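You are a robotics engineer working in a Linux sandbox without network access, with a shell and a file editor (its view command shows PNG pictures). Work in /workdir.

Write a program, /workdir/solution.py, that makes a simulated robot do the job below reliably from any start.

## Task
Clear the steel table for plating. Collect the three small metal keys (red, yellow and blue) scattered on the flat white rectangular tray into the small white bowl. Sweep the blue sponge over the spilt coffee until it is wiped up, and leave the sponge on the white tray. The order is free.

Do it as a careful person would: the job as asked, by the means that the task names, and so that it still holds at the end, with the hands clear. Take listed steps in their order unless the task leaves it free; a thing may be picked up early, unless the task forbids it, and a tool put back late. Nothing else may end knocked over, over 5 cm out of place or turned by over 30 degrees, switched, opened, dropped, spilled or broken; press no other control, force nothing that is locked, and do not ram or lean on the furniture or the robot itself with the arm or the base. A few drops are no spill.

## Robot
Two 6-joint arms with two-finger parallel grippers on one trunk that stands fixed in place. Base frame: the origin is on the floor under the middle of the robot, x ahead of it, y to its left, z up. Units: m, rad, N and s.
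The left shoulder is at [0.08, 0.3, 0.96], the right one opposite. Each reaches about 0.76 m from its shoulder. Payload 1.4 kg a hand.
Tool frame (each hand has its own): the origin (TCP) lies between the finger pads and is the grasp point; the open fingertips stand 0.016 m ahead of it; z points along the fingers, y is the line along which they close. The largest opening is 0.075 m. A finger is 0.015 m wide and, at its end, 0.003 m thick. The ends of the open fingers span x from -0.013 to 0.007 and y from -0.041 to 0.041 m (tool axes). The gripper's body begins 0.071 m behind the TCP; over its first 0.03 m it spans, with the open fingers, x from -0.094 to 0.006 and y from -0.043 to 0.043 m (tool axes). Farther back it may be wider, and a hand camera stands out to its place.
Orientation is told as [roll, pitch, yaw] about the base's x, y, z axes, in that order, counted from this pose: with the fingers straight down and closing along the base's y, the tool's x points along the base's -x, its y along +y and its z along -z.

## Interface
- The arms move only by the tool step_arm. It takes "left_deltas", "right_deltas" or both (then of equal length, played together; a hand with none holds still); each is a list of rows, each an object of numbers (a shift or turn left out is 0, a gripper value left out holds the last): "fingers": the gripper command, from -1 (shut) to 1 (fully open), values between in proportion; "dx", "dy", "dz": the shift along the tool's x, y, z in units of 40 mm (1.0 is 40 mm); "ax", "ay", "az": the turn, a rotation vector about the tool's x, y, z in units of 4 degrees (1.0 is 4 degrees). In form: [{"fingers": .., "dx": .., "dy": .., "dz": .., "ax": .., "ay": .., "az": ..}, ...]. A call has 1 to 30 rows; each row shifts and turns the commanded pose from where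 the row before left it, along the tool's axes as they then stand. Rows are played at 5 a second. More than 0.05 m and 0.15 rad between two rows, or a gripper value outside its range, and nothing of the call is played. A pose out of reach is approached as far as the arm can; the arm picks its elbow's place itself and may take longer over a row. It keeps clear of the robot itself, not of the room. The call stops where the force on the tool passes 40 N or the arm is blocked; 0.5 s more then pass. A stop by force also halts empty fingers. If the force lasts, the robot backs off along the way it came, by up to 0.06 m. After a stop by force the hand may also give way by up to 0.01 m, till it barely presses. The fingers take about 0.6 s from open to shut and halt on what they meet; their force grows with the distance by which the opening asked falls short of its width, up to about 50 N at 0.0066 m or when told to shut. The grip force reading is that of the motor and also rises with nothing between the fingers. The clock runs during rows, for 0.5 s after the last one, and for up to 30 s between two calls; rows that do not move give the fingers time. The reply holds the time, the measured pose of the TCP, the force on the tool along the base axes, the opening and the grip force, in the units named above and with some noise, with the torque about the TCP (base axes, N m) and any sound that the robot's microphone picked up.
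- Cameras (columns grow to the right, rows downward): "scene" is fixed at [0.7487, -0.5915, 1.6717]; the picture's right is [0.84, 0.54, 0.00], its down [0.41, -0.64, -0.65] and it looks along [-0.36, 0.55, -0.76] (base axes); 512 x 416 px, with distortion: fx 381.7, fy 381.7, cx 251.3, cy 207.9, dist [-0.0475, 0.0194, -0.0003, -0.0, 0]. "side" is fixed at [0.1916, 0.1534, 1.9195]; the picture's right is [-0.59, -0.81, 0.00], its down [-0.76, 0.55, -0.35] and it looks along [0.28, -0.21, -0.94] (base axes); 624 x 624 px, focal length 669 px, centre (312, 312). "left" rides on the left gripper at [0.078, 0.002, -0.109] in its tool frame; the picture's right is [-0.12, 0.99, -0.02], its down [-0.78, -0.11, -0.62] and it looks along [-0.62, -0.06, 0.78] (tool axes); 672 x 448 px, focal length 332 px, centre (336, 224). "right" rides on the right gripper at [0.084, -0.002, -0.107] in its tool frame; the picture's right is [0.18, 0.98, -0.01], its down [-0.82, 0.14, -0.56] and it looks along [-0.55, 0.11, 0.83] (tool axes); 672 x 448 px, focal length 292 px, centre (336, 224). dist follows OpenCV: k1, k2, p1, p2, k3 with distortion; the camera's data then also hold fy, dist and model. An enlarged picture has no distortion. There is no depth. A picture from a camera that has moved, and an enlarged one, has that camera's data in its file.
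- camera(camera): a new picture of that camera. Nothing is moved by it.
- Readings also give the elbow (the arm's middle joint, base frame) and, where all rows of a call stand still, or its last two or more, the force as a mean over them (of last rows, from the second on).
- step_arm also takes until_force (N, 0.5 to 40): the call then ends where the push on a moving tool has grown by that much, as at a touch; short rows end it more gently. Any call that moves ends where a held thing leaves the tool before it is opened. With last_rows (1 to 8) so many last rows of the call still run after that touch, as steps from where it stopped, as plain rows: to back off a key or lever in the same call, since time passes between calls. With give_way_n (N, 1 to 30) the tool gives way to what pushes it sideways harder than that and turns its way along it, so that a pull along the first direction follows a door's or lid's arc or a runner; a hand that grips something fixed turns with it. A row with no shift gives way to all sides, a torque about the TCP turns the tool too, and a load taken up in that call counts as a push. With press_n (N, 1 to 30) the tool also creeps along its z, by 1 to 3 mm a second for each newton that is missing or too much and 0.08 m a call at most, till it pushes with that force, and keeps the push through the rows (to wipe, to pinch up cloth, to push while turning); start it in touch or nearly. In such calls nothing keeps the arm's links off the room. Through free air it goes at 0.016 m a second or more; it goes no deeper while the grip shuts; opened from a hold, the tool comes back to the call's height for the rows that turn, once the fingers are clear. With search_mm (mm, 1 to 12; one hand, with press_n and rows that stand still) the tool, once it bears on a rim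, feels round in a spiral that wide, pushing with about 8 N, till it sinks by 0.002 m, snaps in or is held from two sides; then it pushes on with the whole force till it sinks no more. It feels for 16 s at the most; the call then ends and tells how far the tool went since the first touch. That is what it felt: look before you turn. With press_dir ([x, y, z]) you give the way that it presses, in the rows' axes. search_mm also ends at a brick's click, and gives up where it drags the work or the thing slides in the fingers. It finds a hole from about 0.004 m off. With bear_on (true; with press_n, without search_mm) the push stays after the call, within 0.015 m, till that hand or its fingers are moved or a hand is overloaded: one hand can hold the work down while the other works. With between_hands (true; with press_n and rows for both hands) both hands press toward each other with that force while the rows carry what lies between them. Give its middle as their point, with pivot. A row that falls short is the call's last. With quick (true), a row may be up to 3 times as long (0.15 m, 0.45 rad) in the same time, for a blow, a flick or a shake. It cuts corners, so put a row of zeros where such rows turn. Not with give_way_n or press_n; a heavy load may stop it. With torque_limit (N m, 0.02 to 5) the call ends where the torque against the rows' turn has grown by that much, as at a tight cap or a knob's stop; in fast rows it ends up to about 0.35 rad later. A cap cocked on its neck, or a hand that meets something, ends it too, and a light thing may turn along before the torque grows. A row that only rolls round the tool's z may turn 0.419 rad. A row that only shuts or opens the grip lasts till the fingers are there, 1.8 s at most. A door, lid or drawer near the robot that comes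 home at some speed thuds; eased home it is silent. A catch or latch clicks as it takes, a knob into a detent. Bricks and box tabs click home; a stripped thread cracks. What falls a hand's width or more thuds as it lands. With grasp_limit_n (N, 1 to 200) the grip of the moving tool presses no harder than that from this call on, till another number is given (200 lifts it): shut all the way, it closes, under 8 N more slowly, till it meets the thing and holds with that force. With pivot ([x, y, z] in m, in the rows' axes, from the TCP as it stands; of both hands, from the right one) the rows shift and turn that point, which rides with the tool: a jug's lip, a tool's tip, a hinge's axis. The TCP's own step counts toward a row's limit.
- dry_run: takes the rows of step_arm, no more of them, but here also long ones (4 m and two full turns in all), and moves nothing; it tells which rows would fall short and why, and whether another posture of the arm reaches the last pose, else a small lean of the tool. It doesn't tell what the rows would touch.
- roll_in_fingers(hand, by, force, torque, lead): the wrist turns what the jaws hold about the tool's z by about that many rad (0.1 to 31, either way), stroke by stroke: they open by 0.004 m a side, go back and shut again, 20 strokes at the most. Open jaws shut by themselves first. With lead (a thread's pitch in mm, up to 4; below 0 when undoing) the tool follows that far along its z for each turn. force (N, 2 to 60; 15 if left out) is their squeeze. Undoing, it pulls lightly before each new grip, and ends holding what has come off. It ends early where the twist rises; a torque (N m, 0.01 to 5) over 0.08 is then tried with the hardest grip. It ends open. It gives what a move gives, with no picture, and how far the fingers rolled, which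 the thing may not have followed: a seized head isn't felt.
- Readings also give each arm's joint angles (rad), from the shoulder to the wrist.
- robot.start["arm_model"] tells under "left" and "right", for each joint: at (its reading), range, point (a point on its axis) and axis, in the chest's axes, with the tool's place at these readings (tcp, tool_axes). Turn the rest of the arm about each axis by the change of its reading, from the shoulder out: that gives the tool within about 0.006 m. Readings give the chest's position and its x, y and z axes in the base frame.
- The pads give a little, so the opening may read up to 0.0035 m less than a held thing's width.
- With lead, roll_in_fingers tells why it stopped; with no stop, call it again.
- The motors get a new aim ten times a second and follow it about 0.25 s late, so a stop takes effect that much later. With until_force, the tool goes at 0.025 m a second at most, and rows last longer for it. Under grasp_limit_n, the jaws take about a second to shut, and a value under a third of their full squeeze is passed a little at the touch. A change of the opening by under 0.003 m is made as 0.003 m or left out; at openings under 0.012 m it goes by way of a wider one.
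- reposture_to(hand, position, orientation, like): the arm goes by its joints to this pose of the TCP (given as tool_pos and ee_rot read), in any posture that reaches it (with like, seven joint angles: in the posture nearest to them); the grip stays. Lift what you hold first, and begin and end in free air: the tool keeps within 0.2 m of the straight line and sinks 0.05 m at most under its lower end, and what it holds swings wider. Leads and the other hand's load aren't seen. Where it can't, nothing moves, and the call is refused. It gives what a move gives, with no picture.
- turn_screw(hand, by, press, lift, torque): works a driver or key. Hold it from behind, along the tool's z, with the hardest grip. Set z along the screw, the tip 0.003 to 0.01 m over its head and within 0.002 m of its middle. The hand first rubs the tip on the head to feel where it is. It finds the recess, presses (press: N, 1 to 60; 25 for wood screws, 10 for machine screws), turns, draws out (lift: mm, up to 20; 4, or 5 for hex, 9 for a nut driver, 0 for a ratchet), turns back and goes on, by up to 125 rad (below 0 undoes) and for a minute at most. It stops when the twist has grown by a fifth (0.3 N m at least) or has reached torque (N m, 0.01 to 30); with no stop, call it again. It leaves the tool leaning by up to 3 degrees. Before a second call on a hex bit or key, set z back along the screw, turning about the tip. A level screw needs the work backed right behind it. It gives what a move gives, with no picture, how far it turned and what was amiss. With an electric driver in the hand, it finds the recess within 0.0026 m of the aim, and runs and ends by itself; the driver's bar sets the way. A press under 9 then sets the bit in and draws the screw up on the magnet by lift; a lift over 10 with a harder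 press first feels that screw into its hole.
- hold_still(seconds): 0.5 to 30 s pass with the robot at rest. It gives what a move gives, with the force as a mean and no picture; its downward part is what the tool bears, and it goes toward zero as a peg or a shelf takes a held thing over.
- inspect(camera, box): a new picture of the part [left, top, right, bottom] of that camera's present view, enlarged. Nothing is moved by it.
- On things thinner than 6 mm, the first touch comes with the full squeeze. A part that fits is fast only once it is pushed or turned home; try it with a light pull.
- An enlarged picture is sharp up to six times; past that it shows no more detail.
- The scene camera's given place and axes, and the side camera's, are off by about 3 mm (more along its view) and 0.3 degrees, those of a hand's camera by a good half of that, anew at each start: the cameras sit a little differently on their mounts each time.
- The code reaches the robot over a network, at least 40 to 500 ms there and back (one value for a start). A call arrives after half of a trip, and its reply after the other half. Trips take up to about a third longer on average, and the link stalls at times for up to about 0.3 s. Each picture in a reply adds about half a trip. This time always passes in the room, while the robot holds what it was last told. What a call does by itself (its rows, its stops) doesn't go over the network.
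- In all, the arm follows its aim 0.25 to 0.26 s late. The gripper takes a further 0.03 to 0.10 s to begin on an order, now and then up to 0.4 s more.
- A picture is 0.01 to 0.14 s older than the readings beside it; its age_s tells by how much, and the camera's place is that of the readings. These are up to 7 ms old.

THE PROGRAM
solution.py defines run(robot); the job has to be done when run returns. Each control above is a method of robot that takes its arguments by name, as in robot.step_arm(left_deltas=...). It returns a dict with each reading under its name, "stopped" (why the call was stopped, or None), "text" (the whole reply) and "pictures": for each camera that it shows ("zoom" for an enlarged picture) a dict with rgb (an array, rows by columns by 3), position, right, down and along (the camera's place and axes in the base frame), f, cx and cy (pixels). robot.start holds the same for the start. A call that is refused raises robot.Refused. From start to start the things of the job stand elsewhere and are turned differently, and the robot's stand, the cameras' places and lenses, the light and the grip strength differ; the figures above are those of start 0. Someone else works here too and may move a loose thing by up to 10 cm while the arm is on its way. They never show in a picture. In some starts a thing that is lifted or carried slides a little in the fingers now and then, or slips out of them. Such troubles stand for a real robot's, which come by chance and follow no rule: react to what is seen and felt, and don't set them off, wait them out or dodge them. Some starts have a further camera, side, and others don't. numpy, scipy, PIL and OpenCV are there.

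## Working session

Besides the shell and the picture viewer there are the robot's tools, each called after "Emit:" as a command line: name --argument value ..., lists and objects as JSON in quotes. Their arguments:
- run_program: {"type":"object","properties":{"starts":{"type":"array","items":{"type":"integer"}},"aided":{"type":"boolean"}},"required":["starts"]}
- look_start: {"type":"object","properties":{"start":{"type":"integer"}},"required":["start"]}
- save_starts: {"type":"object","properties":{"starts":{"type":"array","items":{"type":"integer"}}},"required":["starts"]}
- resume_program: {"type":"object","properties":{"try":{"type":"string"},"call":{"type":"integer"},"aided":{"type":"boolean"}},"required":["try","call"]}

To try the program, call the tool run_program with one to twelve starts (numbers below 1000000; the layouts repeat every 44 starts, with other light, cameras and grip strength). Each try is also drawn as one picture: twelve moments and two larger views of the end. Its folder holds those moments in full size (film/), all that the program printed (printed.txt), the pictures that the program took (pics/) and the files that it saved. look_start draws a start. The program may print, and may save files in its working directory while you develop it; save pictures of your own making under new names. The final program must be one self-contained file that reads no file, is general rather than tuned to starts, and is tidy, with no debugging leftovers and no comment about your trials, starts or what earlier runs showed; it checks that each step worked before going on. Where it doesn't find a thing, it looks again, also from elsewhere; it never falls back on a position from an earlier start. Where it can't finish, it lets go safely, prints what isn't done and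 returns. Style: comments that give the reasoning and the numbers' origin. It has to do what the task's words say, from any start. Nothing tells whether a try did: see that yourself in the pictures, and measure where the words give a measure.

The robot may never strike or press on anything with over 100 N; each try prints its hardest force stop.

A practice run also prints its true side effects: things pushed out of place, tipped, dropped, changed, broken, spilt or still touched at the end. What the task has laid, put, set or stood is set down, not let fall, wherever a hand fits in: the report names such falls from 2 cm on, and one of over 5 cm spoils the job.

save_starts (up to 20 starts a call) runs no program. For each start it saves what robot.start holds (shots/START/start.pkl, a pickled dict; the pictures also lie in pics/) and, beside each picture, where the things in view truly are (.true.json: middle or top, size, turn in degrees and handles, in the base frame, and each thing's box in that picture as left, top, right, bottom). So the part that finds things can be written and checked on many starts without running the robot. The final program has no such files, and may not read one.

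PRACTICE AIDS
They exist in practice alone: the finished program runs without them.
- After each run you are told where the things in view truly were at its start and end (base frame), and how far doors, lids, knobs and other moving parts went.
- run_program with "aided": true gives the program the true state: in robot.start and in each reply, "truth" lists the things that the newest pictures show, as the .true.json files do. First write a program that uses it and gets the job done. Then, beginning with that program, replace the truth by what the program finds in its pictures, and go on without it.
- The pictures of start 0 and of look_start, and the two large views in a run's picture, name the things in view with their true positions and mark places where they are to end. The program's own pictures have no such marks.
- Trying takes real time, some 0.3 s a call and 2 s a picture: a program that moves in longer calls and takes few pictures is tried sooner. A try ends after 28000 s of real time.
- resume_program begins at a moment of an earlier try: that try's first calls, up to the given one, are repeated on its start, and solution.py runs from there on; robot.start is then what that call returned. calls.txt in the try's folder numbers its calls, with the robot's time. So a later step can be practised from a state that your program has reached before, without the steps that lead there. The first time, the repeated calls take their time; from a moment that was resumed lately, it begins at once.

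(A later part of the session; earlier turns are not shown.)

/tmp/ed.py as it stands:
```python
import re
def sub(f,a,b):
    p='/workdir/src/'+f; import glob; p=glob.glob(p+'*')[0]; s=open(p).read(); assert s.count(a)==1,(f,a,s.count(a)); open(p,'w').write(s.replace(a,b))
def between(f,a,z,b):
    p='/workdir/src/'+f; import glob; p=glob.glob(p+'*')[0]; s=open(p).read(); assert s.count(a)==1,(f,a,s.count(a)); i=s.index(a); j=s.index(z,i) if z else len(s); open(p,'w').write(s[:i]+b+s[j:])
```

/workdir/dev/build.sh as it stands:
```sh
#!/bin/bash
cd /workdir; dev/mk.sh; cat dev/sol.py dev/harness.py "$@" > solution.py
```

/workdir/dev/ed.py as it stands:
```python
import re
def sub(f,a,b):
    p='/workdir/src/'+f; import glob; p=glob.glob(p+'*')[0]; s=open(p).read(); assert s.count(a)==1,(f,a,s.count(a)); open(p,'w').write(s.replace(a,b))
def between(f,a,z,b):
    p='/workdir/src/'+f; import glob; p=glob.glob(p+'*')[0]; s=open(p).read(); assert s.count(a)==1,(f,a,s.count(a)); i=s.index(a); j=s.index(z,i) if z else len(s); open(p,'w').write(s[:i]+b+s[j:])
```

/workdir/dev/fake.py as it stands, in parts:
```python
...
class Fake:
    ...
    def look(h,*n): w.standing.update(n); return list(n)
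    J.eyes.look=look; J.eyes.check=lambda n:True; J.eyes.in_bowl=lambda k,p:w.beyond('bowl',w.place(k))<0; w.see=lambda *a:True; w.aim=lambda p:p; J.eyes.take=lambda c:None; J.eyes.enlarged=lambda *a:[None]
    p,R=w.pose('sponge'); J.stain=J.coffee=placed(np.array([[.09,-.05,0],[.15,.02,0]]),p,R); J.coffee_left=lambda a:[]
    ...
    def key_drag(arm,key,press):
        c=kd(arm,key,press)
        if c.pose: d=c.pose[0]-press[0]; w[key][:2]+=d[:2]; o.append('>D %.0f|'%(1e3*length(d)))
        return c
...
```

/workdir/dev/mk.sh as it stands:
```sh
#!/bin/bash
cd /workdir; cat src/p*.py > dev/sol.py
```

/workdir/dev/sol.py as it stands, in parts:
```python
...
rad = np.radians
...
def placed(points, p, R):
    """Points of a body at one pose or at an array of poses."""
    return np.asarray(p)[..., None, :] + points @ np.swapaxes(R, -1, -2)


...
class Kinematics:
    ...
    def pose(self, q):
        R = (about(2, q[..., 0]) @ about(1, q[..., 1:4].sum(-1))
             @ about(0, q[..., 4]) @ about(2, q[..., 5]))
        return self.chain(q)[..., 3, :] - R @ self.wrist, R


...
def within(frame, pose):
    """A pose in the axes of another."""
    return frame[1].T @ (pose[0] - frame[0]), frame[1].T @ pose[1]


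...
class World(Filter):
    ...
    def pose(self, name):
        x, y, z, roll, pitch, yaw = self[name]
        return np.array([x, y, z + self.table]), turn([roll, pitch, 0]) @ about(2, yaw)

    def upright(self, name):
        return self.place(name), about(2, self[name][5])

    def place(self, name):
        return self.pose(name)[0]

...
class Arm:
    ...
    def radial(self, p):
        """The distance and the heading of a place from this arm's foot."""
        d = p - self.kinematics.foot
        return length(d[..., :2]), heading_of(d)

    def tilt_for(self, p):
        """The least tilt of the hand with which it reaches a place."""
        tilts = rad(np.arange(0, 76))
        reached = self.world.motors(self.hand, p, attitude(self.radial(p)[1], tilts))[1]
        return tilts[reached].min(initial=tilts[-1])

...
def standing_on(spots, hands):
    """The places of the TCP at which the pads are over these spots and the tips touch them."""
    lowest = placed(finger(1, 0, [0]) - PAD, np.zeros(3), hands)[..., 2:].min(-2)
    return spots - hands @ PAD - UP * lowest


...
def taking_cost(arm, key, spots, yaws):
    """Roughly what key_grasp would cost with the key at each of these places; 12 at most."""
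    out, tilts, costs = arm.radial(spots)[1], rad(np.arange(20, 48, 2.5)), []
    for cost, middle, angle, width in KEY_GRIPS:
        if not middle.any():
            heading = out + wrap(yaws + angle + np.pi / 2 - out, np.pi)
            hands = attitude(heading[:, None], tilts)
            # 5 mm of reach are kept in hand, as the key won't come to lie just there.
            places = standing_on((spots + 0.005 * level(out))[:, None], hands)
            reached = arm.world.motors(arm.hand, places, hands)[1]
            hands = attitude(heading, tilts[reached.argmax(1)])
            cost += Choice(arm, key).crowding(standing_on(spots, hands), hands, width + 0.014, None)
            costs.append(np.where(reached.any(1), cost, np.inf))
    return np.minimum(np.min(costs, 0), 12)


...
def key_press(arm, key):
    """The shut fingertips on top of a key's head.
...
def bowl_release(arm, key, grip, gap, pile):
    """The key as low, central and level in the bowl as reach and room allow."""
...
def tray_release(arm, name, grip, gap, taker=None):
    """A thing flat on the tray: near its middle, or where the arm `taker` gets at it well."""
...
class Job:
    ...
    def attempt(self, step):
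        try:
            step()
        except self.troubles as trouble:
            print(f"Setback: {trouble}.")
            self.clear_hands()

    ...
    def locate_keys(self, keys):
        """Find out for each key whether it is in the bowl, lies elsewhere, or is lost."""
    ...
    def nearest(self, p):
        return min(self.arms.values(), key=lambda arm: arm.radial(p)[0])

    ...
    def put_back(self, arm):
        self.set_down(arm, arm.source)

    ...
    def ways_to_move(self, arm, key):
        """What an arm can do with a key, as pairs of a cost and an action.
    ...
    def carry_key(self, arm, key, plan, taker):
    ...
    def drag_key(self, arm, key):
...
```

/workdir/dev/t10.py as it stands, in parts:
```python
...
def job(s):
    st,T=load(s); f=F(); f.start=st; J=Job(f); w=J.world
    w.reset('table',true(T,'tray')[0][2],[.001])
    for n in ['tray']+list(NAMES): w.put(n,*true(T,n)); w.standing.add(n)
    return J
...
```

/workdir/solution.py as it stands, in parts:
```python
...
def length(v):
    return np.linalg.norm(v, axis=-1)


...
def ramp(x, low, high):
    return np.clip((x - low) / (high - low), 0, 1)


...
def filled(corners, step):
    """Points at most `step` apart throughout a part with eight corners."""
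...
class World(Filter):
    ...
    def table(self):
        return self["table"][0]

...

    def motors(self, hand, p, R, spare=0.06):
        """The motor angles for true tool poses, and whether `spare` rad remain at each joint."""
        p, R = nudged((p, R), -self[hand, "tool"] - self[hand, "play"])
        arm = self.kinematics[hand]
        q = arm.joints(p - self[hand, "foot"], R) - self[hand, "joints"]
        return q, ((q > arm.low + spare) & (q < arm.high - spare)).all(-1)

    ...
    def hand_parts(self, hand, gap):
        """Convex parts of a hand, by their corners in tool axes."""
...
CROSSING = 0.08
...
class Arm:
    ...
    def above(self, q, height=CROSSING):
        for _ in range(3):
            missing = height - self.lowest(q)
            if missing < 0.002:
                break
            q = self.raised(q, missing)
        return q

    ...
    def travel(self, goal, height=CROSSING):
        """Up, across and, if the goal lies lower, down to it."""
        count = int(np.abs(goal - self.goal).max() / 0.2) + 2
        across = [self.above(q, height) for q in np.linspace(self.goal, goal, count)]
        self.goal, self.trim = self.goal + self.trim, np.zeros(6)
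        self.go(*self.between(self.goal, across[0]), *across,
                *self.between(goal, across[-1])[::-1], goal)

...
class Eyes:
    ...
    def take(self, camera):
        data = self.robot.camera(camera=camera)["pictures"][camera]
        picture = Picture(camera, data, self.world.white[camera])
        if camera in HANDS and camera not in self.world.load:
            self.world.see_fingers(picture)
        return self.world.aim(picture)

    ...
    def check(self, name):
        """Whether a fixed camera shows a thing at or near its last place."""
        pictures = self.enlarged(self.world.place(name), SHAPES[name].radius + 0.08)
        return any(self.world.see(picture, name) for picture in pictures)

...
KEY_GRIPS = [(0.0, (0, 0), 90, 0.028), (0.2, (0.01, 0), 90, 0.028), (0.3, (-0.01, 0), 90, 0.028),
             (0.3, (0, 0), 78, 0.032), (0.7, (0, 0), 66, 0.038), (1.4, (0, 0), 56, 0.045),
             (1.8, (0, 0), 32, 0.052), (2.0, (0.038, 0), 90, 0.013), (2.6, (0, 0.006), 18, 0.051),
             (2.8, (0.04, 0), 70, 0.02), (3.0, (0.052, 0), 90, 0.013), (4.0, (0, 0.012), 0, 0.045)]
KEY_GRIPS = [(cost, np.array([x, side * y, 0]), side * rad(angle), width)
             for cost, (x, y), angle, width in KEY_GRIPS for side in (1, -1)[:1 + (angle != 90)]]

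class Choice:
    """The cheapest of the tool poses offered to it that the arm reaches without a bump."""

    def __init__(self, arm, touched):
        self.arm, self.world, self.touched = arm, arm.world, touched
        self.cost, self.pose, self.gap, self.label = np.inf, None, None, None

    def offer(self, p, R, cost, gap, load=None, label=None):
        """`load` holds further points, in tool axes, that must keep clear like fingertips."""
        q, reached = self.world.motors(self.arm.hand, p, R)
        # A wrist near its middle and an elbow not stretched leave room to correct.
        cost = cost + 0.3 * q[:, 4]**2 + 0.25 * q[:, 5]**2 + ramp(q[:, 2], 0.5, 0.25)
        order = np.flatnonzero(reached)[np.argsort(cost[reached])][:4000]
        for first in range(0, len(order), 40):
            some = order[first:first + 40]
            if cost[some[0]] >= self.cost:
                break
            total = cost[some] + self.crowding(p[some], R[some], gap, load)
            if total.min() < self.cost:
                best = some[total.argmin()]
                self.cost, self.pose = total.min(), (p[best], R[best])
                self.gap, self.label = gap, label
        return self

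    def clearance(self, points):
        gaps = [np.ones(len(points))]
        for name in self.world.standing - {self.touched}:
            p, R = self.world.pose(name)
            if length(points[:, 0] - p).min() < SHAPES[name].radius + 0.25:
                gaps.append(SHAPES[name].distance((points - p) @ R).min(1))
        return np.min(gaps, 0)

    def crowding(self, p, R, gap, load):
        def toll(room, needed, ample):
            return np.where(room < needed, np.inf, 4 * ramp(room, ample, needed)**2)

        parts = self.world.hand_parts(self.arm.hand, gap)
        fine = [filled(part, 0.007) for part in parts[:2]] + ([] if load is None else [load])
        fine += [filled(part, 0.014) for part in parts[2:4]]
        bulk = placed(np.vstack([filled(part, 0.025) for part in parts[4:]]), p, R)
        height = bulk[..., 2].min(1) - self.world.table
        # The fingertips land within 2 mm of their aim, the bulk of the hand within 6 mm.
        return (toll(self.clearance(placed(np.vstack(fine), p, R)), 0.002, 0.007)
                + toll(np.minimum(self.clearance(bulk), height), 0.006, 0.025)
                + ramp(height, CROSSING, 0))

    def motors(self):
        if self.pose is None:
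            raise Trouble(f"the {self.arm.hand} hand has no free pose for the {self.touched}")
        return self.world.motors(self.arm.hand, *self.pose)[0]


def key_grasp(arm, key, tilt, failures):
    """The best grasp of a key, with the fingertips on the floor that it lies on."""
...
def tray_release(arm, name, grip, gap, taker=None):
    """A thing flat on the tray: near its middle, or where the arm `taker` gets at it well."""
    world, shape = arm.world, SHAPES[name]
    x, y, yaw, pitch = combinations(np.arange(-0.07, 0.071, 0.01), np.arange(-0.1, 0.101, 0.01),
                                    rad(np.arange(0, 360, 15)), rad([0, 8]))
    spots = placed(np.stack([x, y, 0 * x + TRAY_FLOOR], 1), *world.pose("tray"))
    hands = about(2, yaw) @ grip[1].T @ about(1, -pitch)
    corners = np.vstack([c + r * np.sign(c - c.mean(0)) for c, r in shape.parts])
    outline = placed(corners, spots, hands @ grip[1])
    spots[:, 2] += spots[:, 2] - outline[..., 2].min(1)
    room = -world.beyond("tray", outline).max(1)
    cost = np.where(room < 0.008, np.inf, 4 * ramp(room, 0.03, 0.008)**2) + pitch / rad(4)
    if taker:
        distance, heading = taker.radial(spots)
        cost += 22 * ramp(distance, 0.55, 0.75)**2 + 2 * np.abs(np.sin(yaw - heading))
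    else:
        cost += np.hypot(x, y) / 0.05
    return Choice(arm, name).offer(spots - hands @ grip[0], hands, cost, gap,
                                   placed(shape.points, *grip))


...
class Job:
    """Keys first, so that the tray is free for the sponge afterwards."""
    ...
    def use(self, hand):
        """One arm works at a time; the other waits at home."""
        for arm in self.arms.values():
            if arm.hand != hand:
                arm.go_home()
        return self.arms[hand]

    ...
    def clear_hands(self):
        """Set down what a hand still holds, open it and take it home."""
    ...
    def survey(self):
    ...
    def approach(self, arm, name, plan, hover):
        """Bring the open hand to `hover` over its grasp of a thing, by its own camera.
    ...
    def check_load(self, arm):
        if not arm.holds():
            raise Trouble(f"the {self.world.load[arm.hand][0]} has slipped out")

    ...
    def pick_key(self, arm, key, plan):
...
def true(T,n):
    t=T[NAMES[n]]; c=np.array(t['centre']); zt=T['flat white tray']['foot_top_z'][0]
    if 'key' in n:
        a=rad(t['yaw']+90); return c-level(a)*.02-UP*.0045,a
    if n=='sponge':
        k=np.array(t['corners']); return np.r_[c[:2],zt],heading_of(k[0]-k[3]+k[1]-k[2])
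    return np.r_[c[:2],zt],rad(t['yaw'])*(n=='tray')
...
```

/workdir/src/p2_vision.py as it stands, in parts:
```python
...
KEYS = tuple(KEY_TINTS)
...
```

```bash
cd /workdir/dev; sed -i 's/J.eyes.look=look;/J.eyes.look=look; J.eyes.hunt=lambda n,*a:bool(look(0,n));/' fake.py; cat > t12.py <<'E'
from t10 import *
for s in map(int,sys.argv[1:]):
    J=job(s); w=J.world; L,Rr=J.arms['left'],J.arms['right']
    print(s,'tray',w.place('tray')*1e3,np.degrees(w['tray'][5]),'bowl',w.place('bowl')*1e3,[(k[0],(w.place(k)[:2]*1e3).round().tolist(),round(np.degrees(w[k][5]))) for k in KEYS])
    for k in KEYS: w.standing.discard(k)
    yaws=rad(np.arange(-90,90,15)); print('yaw      ',' '.join('%4.0f'%v for v in np.degrees(yaws)))
    for x,y in [(-.065,-.095),(-.05,-.08),(-.065,-.06),(-.03,-.095),(-.03,-.06),(-.065,-.02)]:
        p=placed(np.array([[x,y,.004]]),*w.pose('tray'))
        for a in (Rr,L):
            print(a.hand[0],'%.3f %3.0f'%(a.radial(p[0])[0],np.degrees(a.radial(p[0])[1])),' '.join('%4.1f'%v for v in taking_cost(a,'red key',np.repeat(p,len(yaws),0),yaws)),x,y)
E
python t12.py 6 27
```

```text
6 tray [632.0 166.0 888.0] 14.0 bowl [665.0 -58.0 888.0] [('r', [593.0, 87.0], 115), ('y', [641.0, 78.0], 97), ('b', [586.0, 213.0], -45)]
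yaw        -90  -75  -60  -45  -30  -15    0   15   30   45   60   75
r 0.641  34 12.0 12.0 12.0 12.0 12.0 12.0  4.8  3.2  3.2  5.7  8.2 12.0 -0.065 -0.095
l 0.584 -24  6.5  1.5  2.1  1.7  0.6  0.5  0.5  1.1  3.9 12.0 12.0 12.0 -0.065 -0.095
r 0.660  35 12.0 12.0 12.0 12.0 12.0 12.0 12.0 12.0 12.0 12.0 12.0 12.0 -0.05 -0.08
l 0.587 -22  1.6  0.9  0.6  0.5  0.5  0.5  0.5  0.6  0.9  1.3  2.2  2.2 -0.05 -0.08
r 0.654  37 12.0 12.0 12.0 12.0 12.0 12.0 12.0 12.0 12.0 12.0  3.5 12.0 -0.065 -0.06
l 0.563 -22  2.4  1.1  1.9  1.3  0.4  0.4  0.4  0.4  0.6  0.9  1.6  2.3 -0.065 -0.06
r 0.674  33 12.0 12.0 12.0 12.0 12.0 12.0 12.0 12.0 12.0 12.0 12.0 12.0 -0.03 -0.095
l 0.612 -22  4.4  2.0  1.3  0.9  0.6  0.6  0.6  1.6  5.3 12.0  3.8  3.3 -0.03 -0.095
r 0.686  36 12.0 12.0 12.0 12.0 12.0 12.0 12.0 12.0 12.0 12.0 12.0 12.0 -0.03 -0.06
l 0.592 -20  1.5  1.1  0.7  0.5  0.5  0.5  0.5  0.6  0.9  1.3  2.2  2.3 -0.03 -0.06
r 0.670  40 12.0 12.0 12.0 12.0 12.0 12.0 12.0 12.0 12.0 12.0 12.0 12.0 -0.065 -0.02
l 0.541 -18  2.2  0.9  1.4  1.0  0.4  0.4  0.4  0.4  0.4  0.6  1.1  2.2 -0.065 -0.02
27 tray [647.0 115.0 875.0] 19.0 bowl [ 679.0 -200.0  875.0] [('r', [607.0, 34.0], 121), ('y', [672.0, 38.0], 93), ('b', [623.0, 98.0], 130)]
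yaw        -90  -75  -60  -45  -30  -15    0   15   30   45   60   75
r 0.634  29 12.0 12.0 12.0 12.0  6.8  4.3  1.7  0.9  2.2  3.1  7.0 12.0 -0.065 -0.095
l 0.630 -28 12.0 12.0  6.1  3.2  1.9  0.8  1.3  2.2  7.5 12.0 12.0 12.0 -0.065 -0.095
r 0.651  30  3.7  5.8 12.0  5.4  3.6  3.1  2.4  1.7  1.7  1.7  2.4  3.1 -0.05 -0.08
l 0.630 -26  2.4  2.0  1.3  0.9  0.6  0.6  0.7  1.4  2.0  2.4  3.1  4.5 -0.05 -0.08
r 0.641  32  2.6  5.3 12.0  3.5  2.6  2.2  1.5  1.1  0.8  0.8  1.5  2.5 -0.065 -0.06
l 0.605 -26 12.0  3.2  2.5  2.1  1.0  0.5  0.5  0.7  1.3  2.0  2.3  3.1 -0.065 -0.06
r 0.669  28 12.0 12.0 12.0 12.0 12.0 12.0 12.0 12.0 12.0 12.0 12.0 12.0 -0.03 -0.095
l 0.655 -26  4.3 12.0  3.6  2.2  1.3  1.3  2.1  5.7  5.7 12.0 12.0 12.0 -0.03 -0.095
r 0.675  31 12.0 12.0 12.0 12.0 12.0 12.0 12.0 12.0 12.0 12.0 12.0 12.0 -0.03 -0.06
l 0.631 -24  2.4  2.4  1.6  0.9  0.6  0.6  0.7  1.0  2.0  2.4  2.5  3.9 -0.03 -0.06
r 0.651  35  3.5  7.1 12.0  5.4  3.5  3.1  2.4  2.0  1.7  1.8  2.4  3.7 -0.065 -0.02
l 0.578 -23  2.5  1.0  1.7  1.7  0.7  0.4  0.4  0.5  0.7  1.2  2.0  2.3 -0.065 -0.02
```

```bash
cd /workdir/dev; cat > /tmp/e2.py <<'E'
from ed import *
between('p7','    def ways_to_move(','    def carry_key(','''    def ways_to_move(self, arm, key):
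        """What an arm can do with a key, as pairs of a cost and an action.

        It can put the key into the bowl, or lay it where the arm nearer to the bowl gets
        it. As a last resort it drags a key that is too far or too hemmed in for a grasp.
        """
        bowl, pile = self.world.place("bowl"), len(self.collected)
        again = 4 * self.shifted.count(key)
        for last in {arm.hand, self.nearest(bowl).hand}:
            taker = None if last == arm.hand else self.arms[last]
            # The key is to stay about level, so the grasp has the tilt that its goal calls for.
            tilt = rad(42) if taker else np.clip(arm.tilt_for(bowl), *rad([20, 40]))
            plan = functools.partial(key_grasp, arm, key, tilt, self.failures)
            grasp = plan()
            if grasp.pose:
                grip = within(grasp.pose, self.world.upright(key))
                cost = 0.4 * bowl_release(self.arms[last], key, grip, grasp.gap, pile).cost
                if taker:
                    cost = (min(cost, 8) + 2 + again
                            + tray_release(arm, key, grip, grasp.gap, taker).cost)
                yield grasp.cost + cost, functools.partial(self.carry_key, arm, key, plan, taker)
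        yield key_press(arm, key).cost + 25 + again, functools.partial(self.drag_key, arm, key)

''')
E
PYTHONPATH=. python /tmp/e2.py; ./mk.sh; cat > ff.sh <<'E'
#!/bin/bash
# run fake.py on two cpus
export OMP_NUM_THREADS=1 OPENBLAS_NUM_THREADS=1; cd /workdir/dev; printf '%s\n' "$@" | xargs -P2 -n4 python fake.py 2>&1 | cut -c1-330
E
chmod +x ff.sh; ./ff.sh 6 26 27 1 1026 2026 3026 4026 1027 2027 1016 2016 1001 2001 1006 2006
```

```text
1026 Rb g7 c3.9 t45 >B 8,44,s19| Ry g0 c0.7 t40 >B 8,45,s24| Lr g2 c1.4 t43 >T 22| Rr g6 c1.5 t40 >B 8,52,s15| Ls g c1.7 t45 >T 22| 214s+21
2026 Ry g5 c2.8 t45 >B 8,44,s19| Lr g2 c1.4 t43 >T 22| Lr g2 c1.9 t43 >T 22| Lr g2 c1.9 t43 >T 22| Rb g c3.8 t56 >D 100| Rb g11 c3.3 t45 >B 8,51,s10| Rr g6 c1.5 t40 >B 8,52,s15| Ls g c1.7 t45 >T 22| 277s+38
3026 Rb g1 c1.5 t45 >B 8,44,s16| Ry g5 c2.8 t45 >B 8,45,s19| Rr g c3.0 t54 >D 100| Rr g6 c1.4 t40 >B 8,52,s15| Ls g c1.7 t45 >T 22| 203s+18
4026 Rb g1 c1.5 t45 >B 8,44,s16| Lr g2 c1.4 t43 >T 22| Lr g2 c1.9 t43 >T 22| Lr g2 c1.9 t43 >T 22| Lr g2 c1.9 t43 >T 22| Ly g c4.3 t56 >D 100| Ry g11 c3.9 t45 >B 8,51,s10| Rr g6 c1.5 t40 >B 8,52,s15| Ls g c1.7 t45 >T 22| 291s+35
6 Lr g0 c0.8 t38 >B 8,44,s24| Lb g0 c0.6 t35 >B 0,51,s20| Ly g10 c2.4 t40 >B 0,47,s21| Ls g c0.4 t30 >T 26| 182s+49
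26 Rb g1 c1.5 t45 >B 8,44,s16| Ry g5 c2.8 t45 >B 8,45,s19| Lr g2 c1.4 t43 >T 22| Rr g6 c1.5 t40 >B 8,52,s15| Ls g c1.7 t45 >T 22| 213s+25
27 Rr g13 c4.7 t45 >B 0,44,s0| Lb g0 c0.7 t38 >T 17| Rb g17 c5.6 t43 >B 8,35,s15| Ly g13 c6.6 t48 >T 22| Ry g2 c1.7 t43 >B 8,42,s8| Ls g c0.4 t35 >T 26| 244s+44
1 Ry g1 c2.1 t30 >B 8,44,s25| Lr g6 c3.7 t45 >T 23| Rr g0 c0.8 t40 >B 0,45,s10| Rb g5 c1.6 t40 >B 0,47,s10| Ls g c1.8 t43 >T 18| 224s+29
1027 Rr g13 c4.7 t45 >B 0,44,s0| Lb g0 c0.7 t38 >T 17| Rb g17 c5.6 t43 >B 8,35,s15| Ly g c2.8 t50 >D 100| Ly g6 c2.0 t43 >T 22| Ry g12 c3.9 t43 >B 8,42,s3| Ls g c0.4 t35 >T 26| 270s+22
2027 Rr g13 c4.7 t45 >B 0,44,s0| Lb g0 c0.7 t38 >T 17| Rb g17 c5.6 t43 >B 8,35,s15| Ly g c2.6 t48 >D 100| Ly g6 c1.8 t40 >T 22| Ry g12 c3.6 t43 >B 8,42,s3| Ls g c0.4 t35 >T 26| 270s+21
1016 Ry g9 c3.1 t43 >B 0,44,s8| Rb g12 c4.3 t43 >B 8,40,s15| Rr g15 c5.9 t45 >B 8,42,s5| Ls g c1.0 t43 >T 24| 174s+18
2016 Ry g10 c2.7 t38 >B 8,38,s17| Rb g12 c4.3 t43 >B 8,40,s15| Rr g15 c6.2 t43 >B 8,42,s3| Ls g c1.0 t43 >T 24| 174s+15
1001 Ry g1 c2.1 t30 >B 8,44,s25| Lr g6 c3.7 t45 >T 23| Rr g0 c0.8 t40 >B 0,45,s10| Rb g9 c3.3 t43 >B 8,47,s19| Ls g c1.8 t43 >T 18| 222s+29
2001 Ry g1 c2.1 t30 >B 8,44,s25| Rb g c1.0 t32 >D 20| Rb g3 c1.6 t40 >B 0,45,s10| Lr g c2.8 t50 >D 100| Rr g13 c3.6 t43 >B 16,47,s13| Ls g c1.8 t43 >T 18| 243s+17
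1006 Lr g0 c0.8 t38 >B 8,44,s24| Lb g0 c0.6 t35 >B 0,51,s20| Ly g c2.4 t46 >D 100| Ly g6 c1.7 t38 >B 8,42,s23| Ls g c0.4 t30 >T 26| 211s+26
2006 Lb g0 c0.7 t35 >T 14| Rb g2 c3.3 t45 >B 0,38,s5| Ly g10 c2.4 t40 >B 0,45,s21| Lr g6 c3.7 t45 >B 8,42,s16| Ls g c0.4 t30 >T 26| 222s+71
```

```bash
cd /workdir/dev; cat > /tmp/e3.py <<'E'
from ed import *
sub('p7','again = 4 * self.shifted.count(key)','again = 12 * self.shifted.count(key)')
sub('p6','''        # A wrist near its middle and an elbow not stretched leave room to correct.
        cost = cost + 0.3 * q[:, 4]**2 + 0.25 * q[:, 5]**2 + ramp(q[:, 2], 0.5, 0.25)
''','''        # A wrist near its middle and an elbow not stretched leave room to correct.
        cost = (cost + 0.3 * q[:, 4]**2 + 0.25 * q[:, 5]**2 + ramp(q[:, 2], 0.5, 0.25)
                + self.lowness(p, R, gap))
''')
between('p6','    def crowding(','    def motors(','''    def lowness(self, p, R, gap):
        """The cost of the hand's body or camera coming near the table."""
        corners = np.vstack(self.world.hand_parts(self.arm.hand, gap)[4:])
        height = p[:, 2] + (R[:, 2] @ corners.T).min(1) - self.world.table
        return toll(height, *BULK_ROOM) + ramp(height, CROSSING, 0)

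    def crowding(self, p, R, gap, load=None):
        """The cost of the hand or its load coming near other things."""
        parts = self.world.hand_parts(self.arm.hand, gap)
        fine = [filled(part, 0.007) for part in parts[:2]] + ([] if load is None else [load])
        fine += [filled(part, 0.014) for part in parts[2:4]]
        bulk = [filled(part, 0.025) for part in parts[4:]]
        return sum(toll(self.world.clearance(placed(np.vstack(points), p, R), self.touched), *room)
                   for points, room in ((fine, TIP_ROOM), (bulk, BULK_ROOM)))

''')
sub('p6','''

class Choice:''','''# The room that is needed and the room that is ample: the fingertips land within 2 mm
# of their aim, the bulk of the hand within 6 mm.
TIP_ROOM, BULK_ROOM = (0.002, 0.007), (0.006, 0.025)


def toll(room, needed, ample):
    return np.where(room < needed, np.inf, 4 * ramp(room, ample, needed)**2)


class Choice:''')
sub('p6','''            cost += Choice(arm, key).crowding(standing_on(spots, hands), hands, width + 0.014, None)
''','''            grasps = standing_on(spots, hands), hands, width + 0.014
            cost += choice.lowness(*grasps) + choice.crowding(*grasps)
''')
sub('p6','''    out, tilts, costs = arm.radial(spots)[1], rad(np.arange(20, 48, 2.5)), []
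''','''    choice, costs = Choice(arm, key), []
    out, tilts = arm.radial(spots)[1], rad(np.arange(20, 48, 2.5))
''')
sub('p6','cost = np.where(room < 0.008, np.inf, 4 * ramp(room, 0.03, 0.008)**2) + pitch / rad(4)','cost = toll(room, 0.008, 0.03) + pitch / rad(4)')
E
PYTHONPATH=. python /tmp/e3.py; ./mk.sh; ./ff.sh 6 26 27 1 2026 4026 16 2006
cat > exp_grip.py <<'E'

def do(self):
    R=self.eyes.robot; w=self.world; self.survey()
    seed=int(abs(w.place('tray')[1])*1e4); order=list(np.random.default_rng(seed).permutation([9,12,13,17,18,11,14,15,16,10,12,13])); done=0; out=[]
    tp=lambda n:true(R.T,n)[0][:2].copy()
    t00=tp('tray')
    for k in range(2):
        opts=[(a.radial(w.place(key))[0],key,a.hand) for key in KEYS if key in w.standing and key not in self.shifted for a in self.arms.values() if key_press(a,key).pose]
        r,key,h=max(opts); k0,t0=tp(key),tp('tray'); a=self.arms[h]
        c=key_press(a,key); d=key_drag(a,key,c.pose)
        self.attempt(lambda:self.drag_key(a,key))
        out.append('drag r%.3f want %.0f key %.0f tray %.0f'%(r,1e3*length(d.pose[0]-c.pose[0]) if d.pose else -1,1e3*length(tp(key)-k0),1e3*length(tp('tray')-t0)))
    t1=tp('tray')
    for g in order:
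        if done>=6: break
        un=[k for k in KEYS if k not in w.standing and k not in self.collected]
        if un: self.attempt(lambda:self.locate_keys(un))
        fl=[(key,i) for key in KEYS for i in range(len(KEY_GRIPS)) if i!=g]*20
        opts=[(key_grasp(a,key,rad(44),fl).cost+(a.goal is a.home)*2,key,a.hand) for key in KEYS if key in w.standing for a in self.arms.values()]
        c,key,h=min(opts); arm=self.arms[h]
        if c>14: continue
        done+=1; o=['g%d'%g]
        def step():
            choice,goal=self.approach(self.use(arm),key,functools.partial(key_grasp,arm,key,rad(44),fl),.022)
            o[0]='g%d t%.0f'%(choice.label[1],np.degrees(np.arccos(-choice.pose[1][2,2])))
            self.pick_key(arm,key,choice,goal); o.append('%.1f'%(w.gap[h]*1e3)); self.eyes.take(h)
            q=arm.above(arm.goal); q2=q.copy(); q2[0]+=.12*np.sign(arm.radial(w.place('tray'))[1]-q[0]); arm.travel(q2); arm.travel(q); arm.travel(q2); self.check_load(arm); o.append('%.1f'%(w.gap[h]*1e3)); self.eyes.take(h)
            self.put_back(arm); o.append('ok')
        self.attempt(step); out.append(' '.join(o))
    self.clear_hands(); self.eyes.check('tray'); print(*out,'tray %.0f'%(1e3*length(tp('tray')-t1)),w.fixed,sep=' | ')
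Job.do=do
E
cd ..; dev/build.sh dev/trace.py dev/exp_grip.py; python -m py_compile solution.py
```

```text
2026 Ry g5 c2.8 t45 >B 8,44,s19| Lr g2 c1.4 t43 >T 22| Rr g6 c1.5 t40 >B 8,55,s15| Rb g c3.3 t54 >D 100| Rb g0 c0.7 t43 >B 8,47,s21| Ls g c1.7 t45 >T 22| 240s+12
4026 Rb g1 c1.5 t45 >B 8,44,s16| Lr g2 c1.4 t43 >T 22| Rr g6 c1.5 t40 >B 8,55,s15| Ly g c4.3 t56 >D 100| Ry g14 c3.9 t43 >B 8,52,s13| Ls g c1.7 t45 >T 22| 245s+11
16 Ry g10 c2.7 t38 >B 8,38,s17| Rb g12 c4.3 t43 >B 8,40,s15| Rr g15 c5.9 t45 >B 8,42,s5| Ls g c1.0 t43 >T 24| 174s+9
2006 Lb g0 c0.6 t35 >B 0,50,s20| Ly g10 c2.4 t40 >B 16,51,s18| Lr g6 c3.7 t45 >B 8,42,s16| Ls g c0.4 t30 >T 26| 179s+24
6 Lr g0 c0.8 t38 >B 8,44,s24| Lb g0 c0.6 t35 >B 0,51,s20| Ly g10 c2.4 t40 >B 16,52,s18| Ls g c0.4 t30 >T 26| 181s+33
26 Rb g1 c1.5 t45 >B 8,44,s16| Ry g5 c2.8 t45 >B 8,45,s19| Lr g2 c1.4 t43 >T 22| Rr g6 c1.5 t40 >B 8,52,s15| Ls g c1.7 t45 >T 22| 213s+12
27 Rr g13 c4.7 t45 >B 0,44,s0| Lb g0 c0.7 t38 >T 17| Rb g17 c5.6 t43 >B 8,35,s15| Ly g13 c7.8 t48 >T 17| Ry g9 c2.8 t43 >B 8,42,s2| Ls g c0.4 t35 >T 26| 244s+23
1 Ry g1 c2.1 t30 >B 8,44,s25| Rb g5 c1.6 t40 >B 0,45,s10| Rr g13 c3.6 t43 >B 16,47,s13| Ls g c1.8 t43 >T 18| 189s+11
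```

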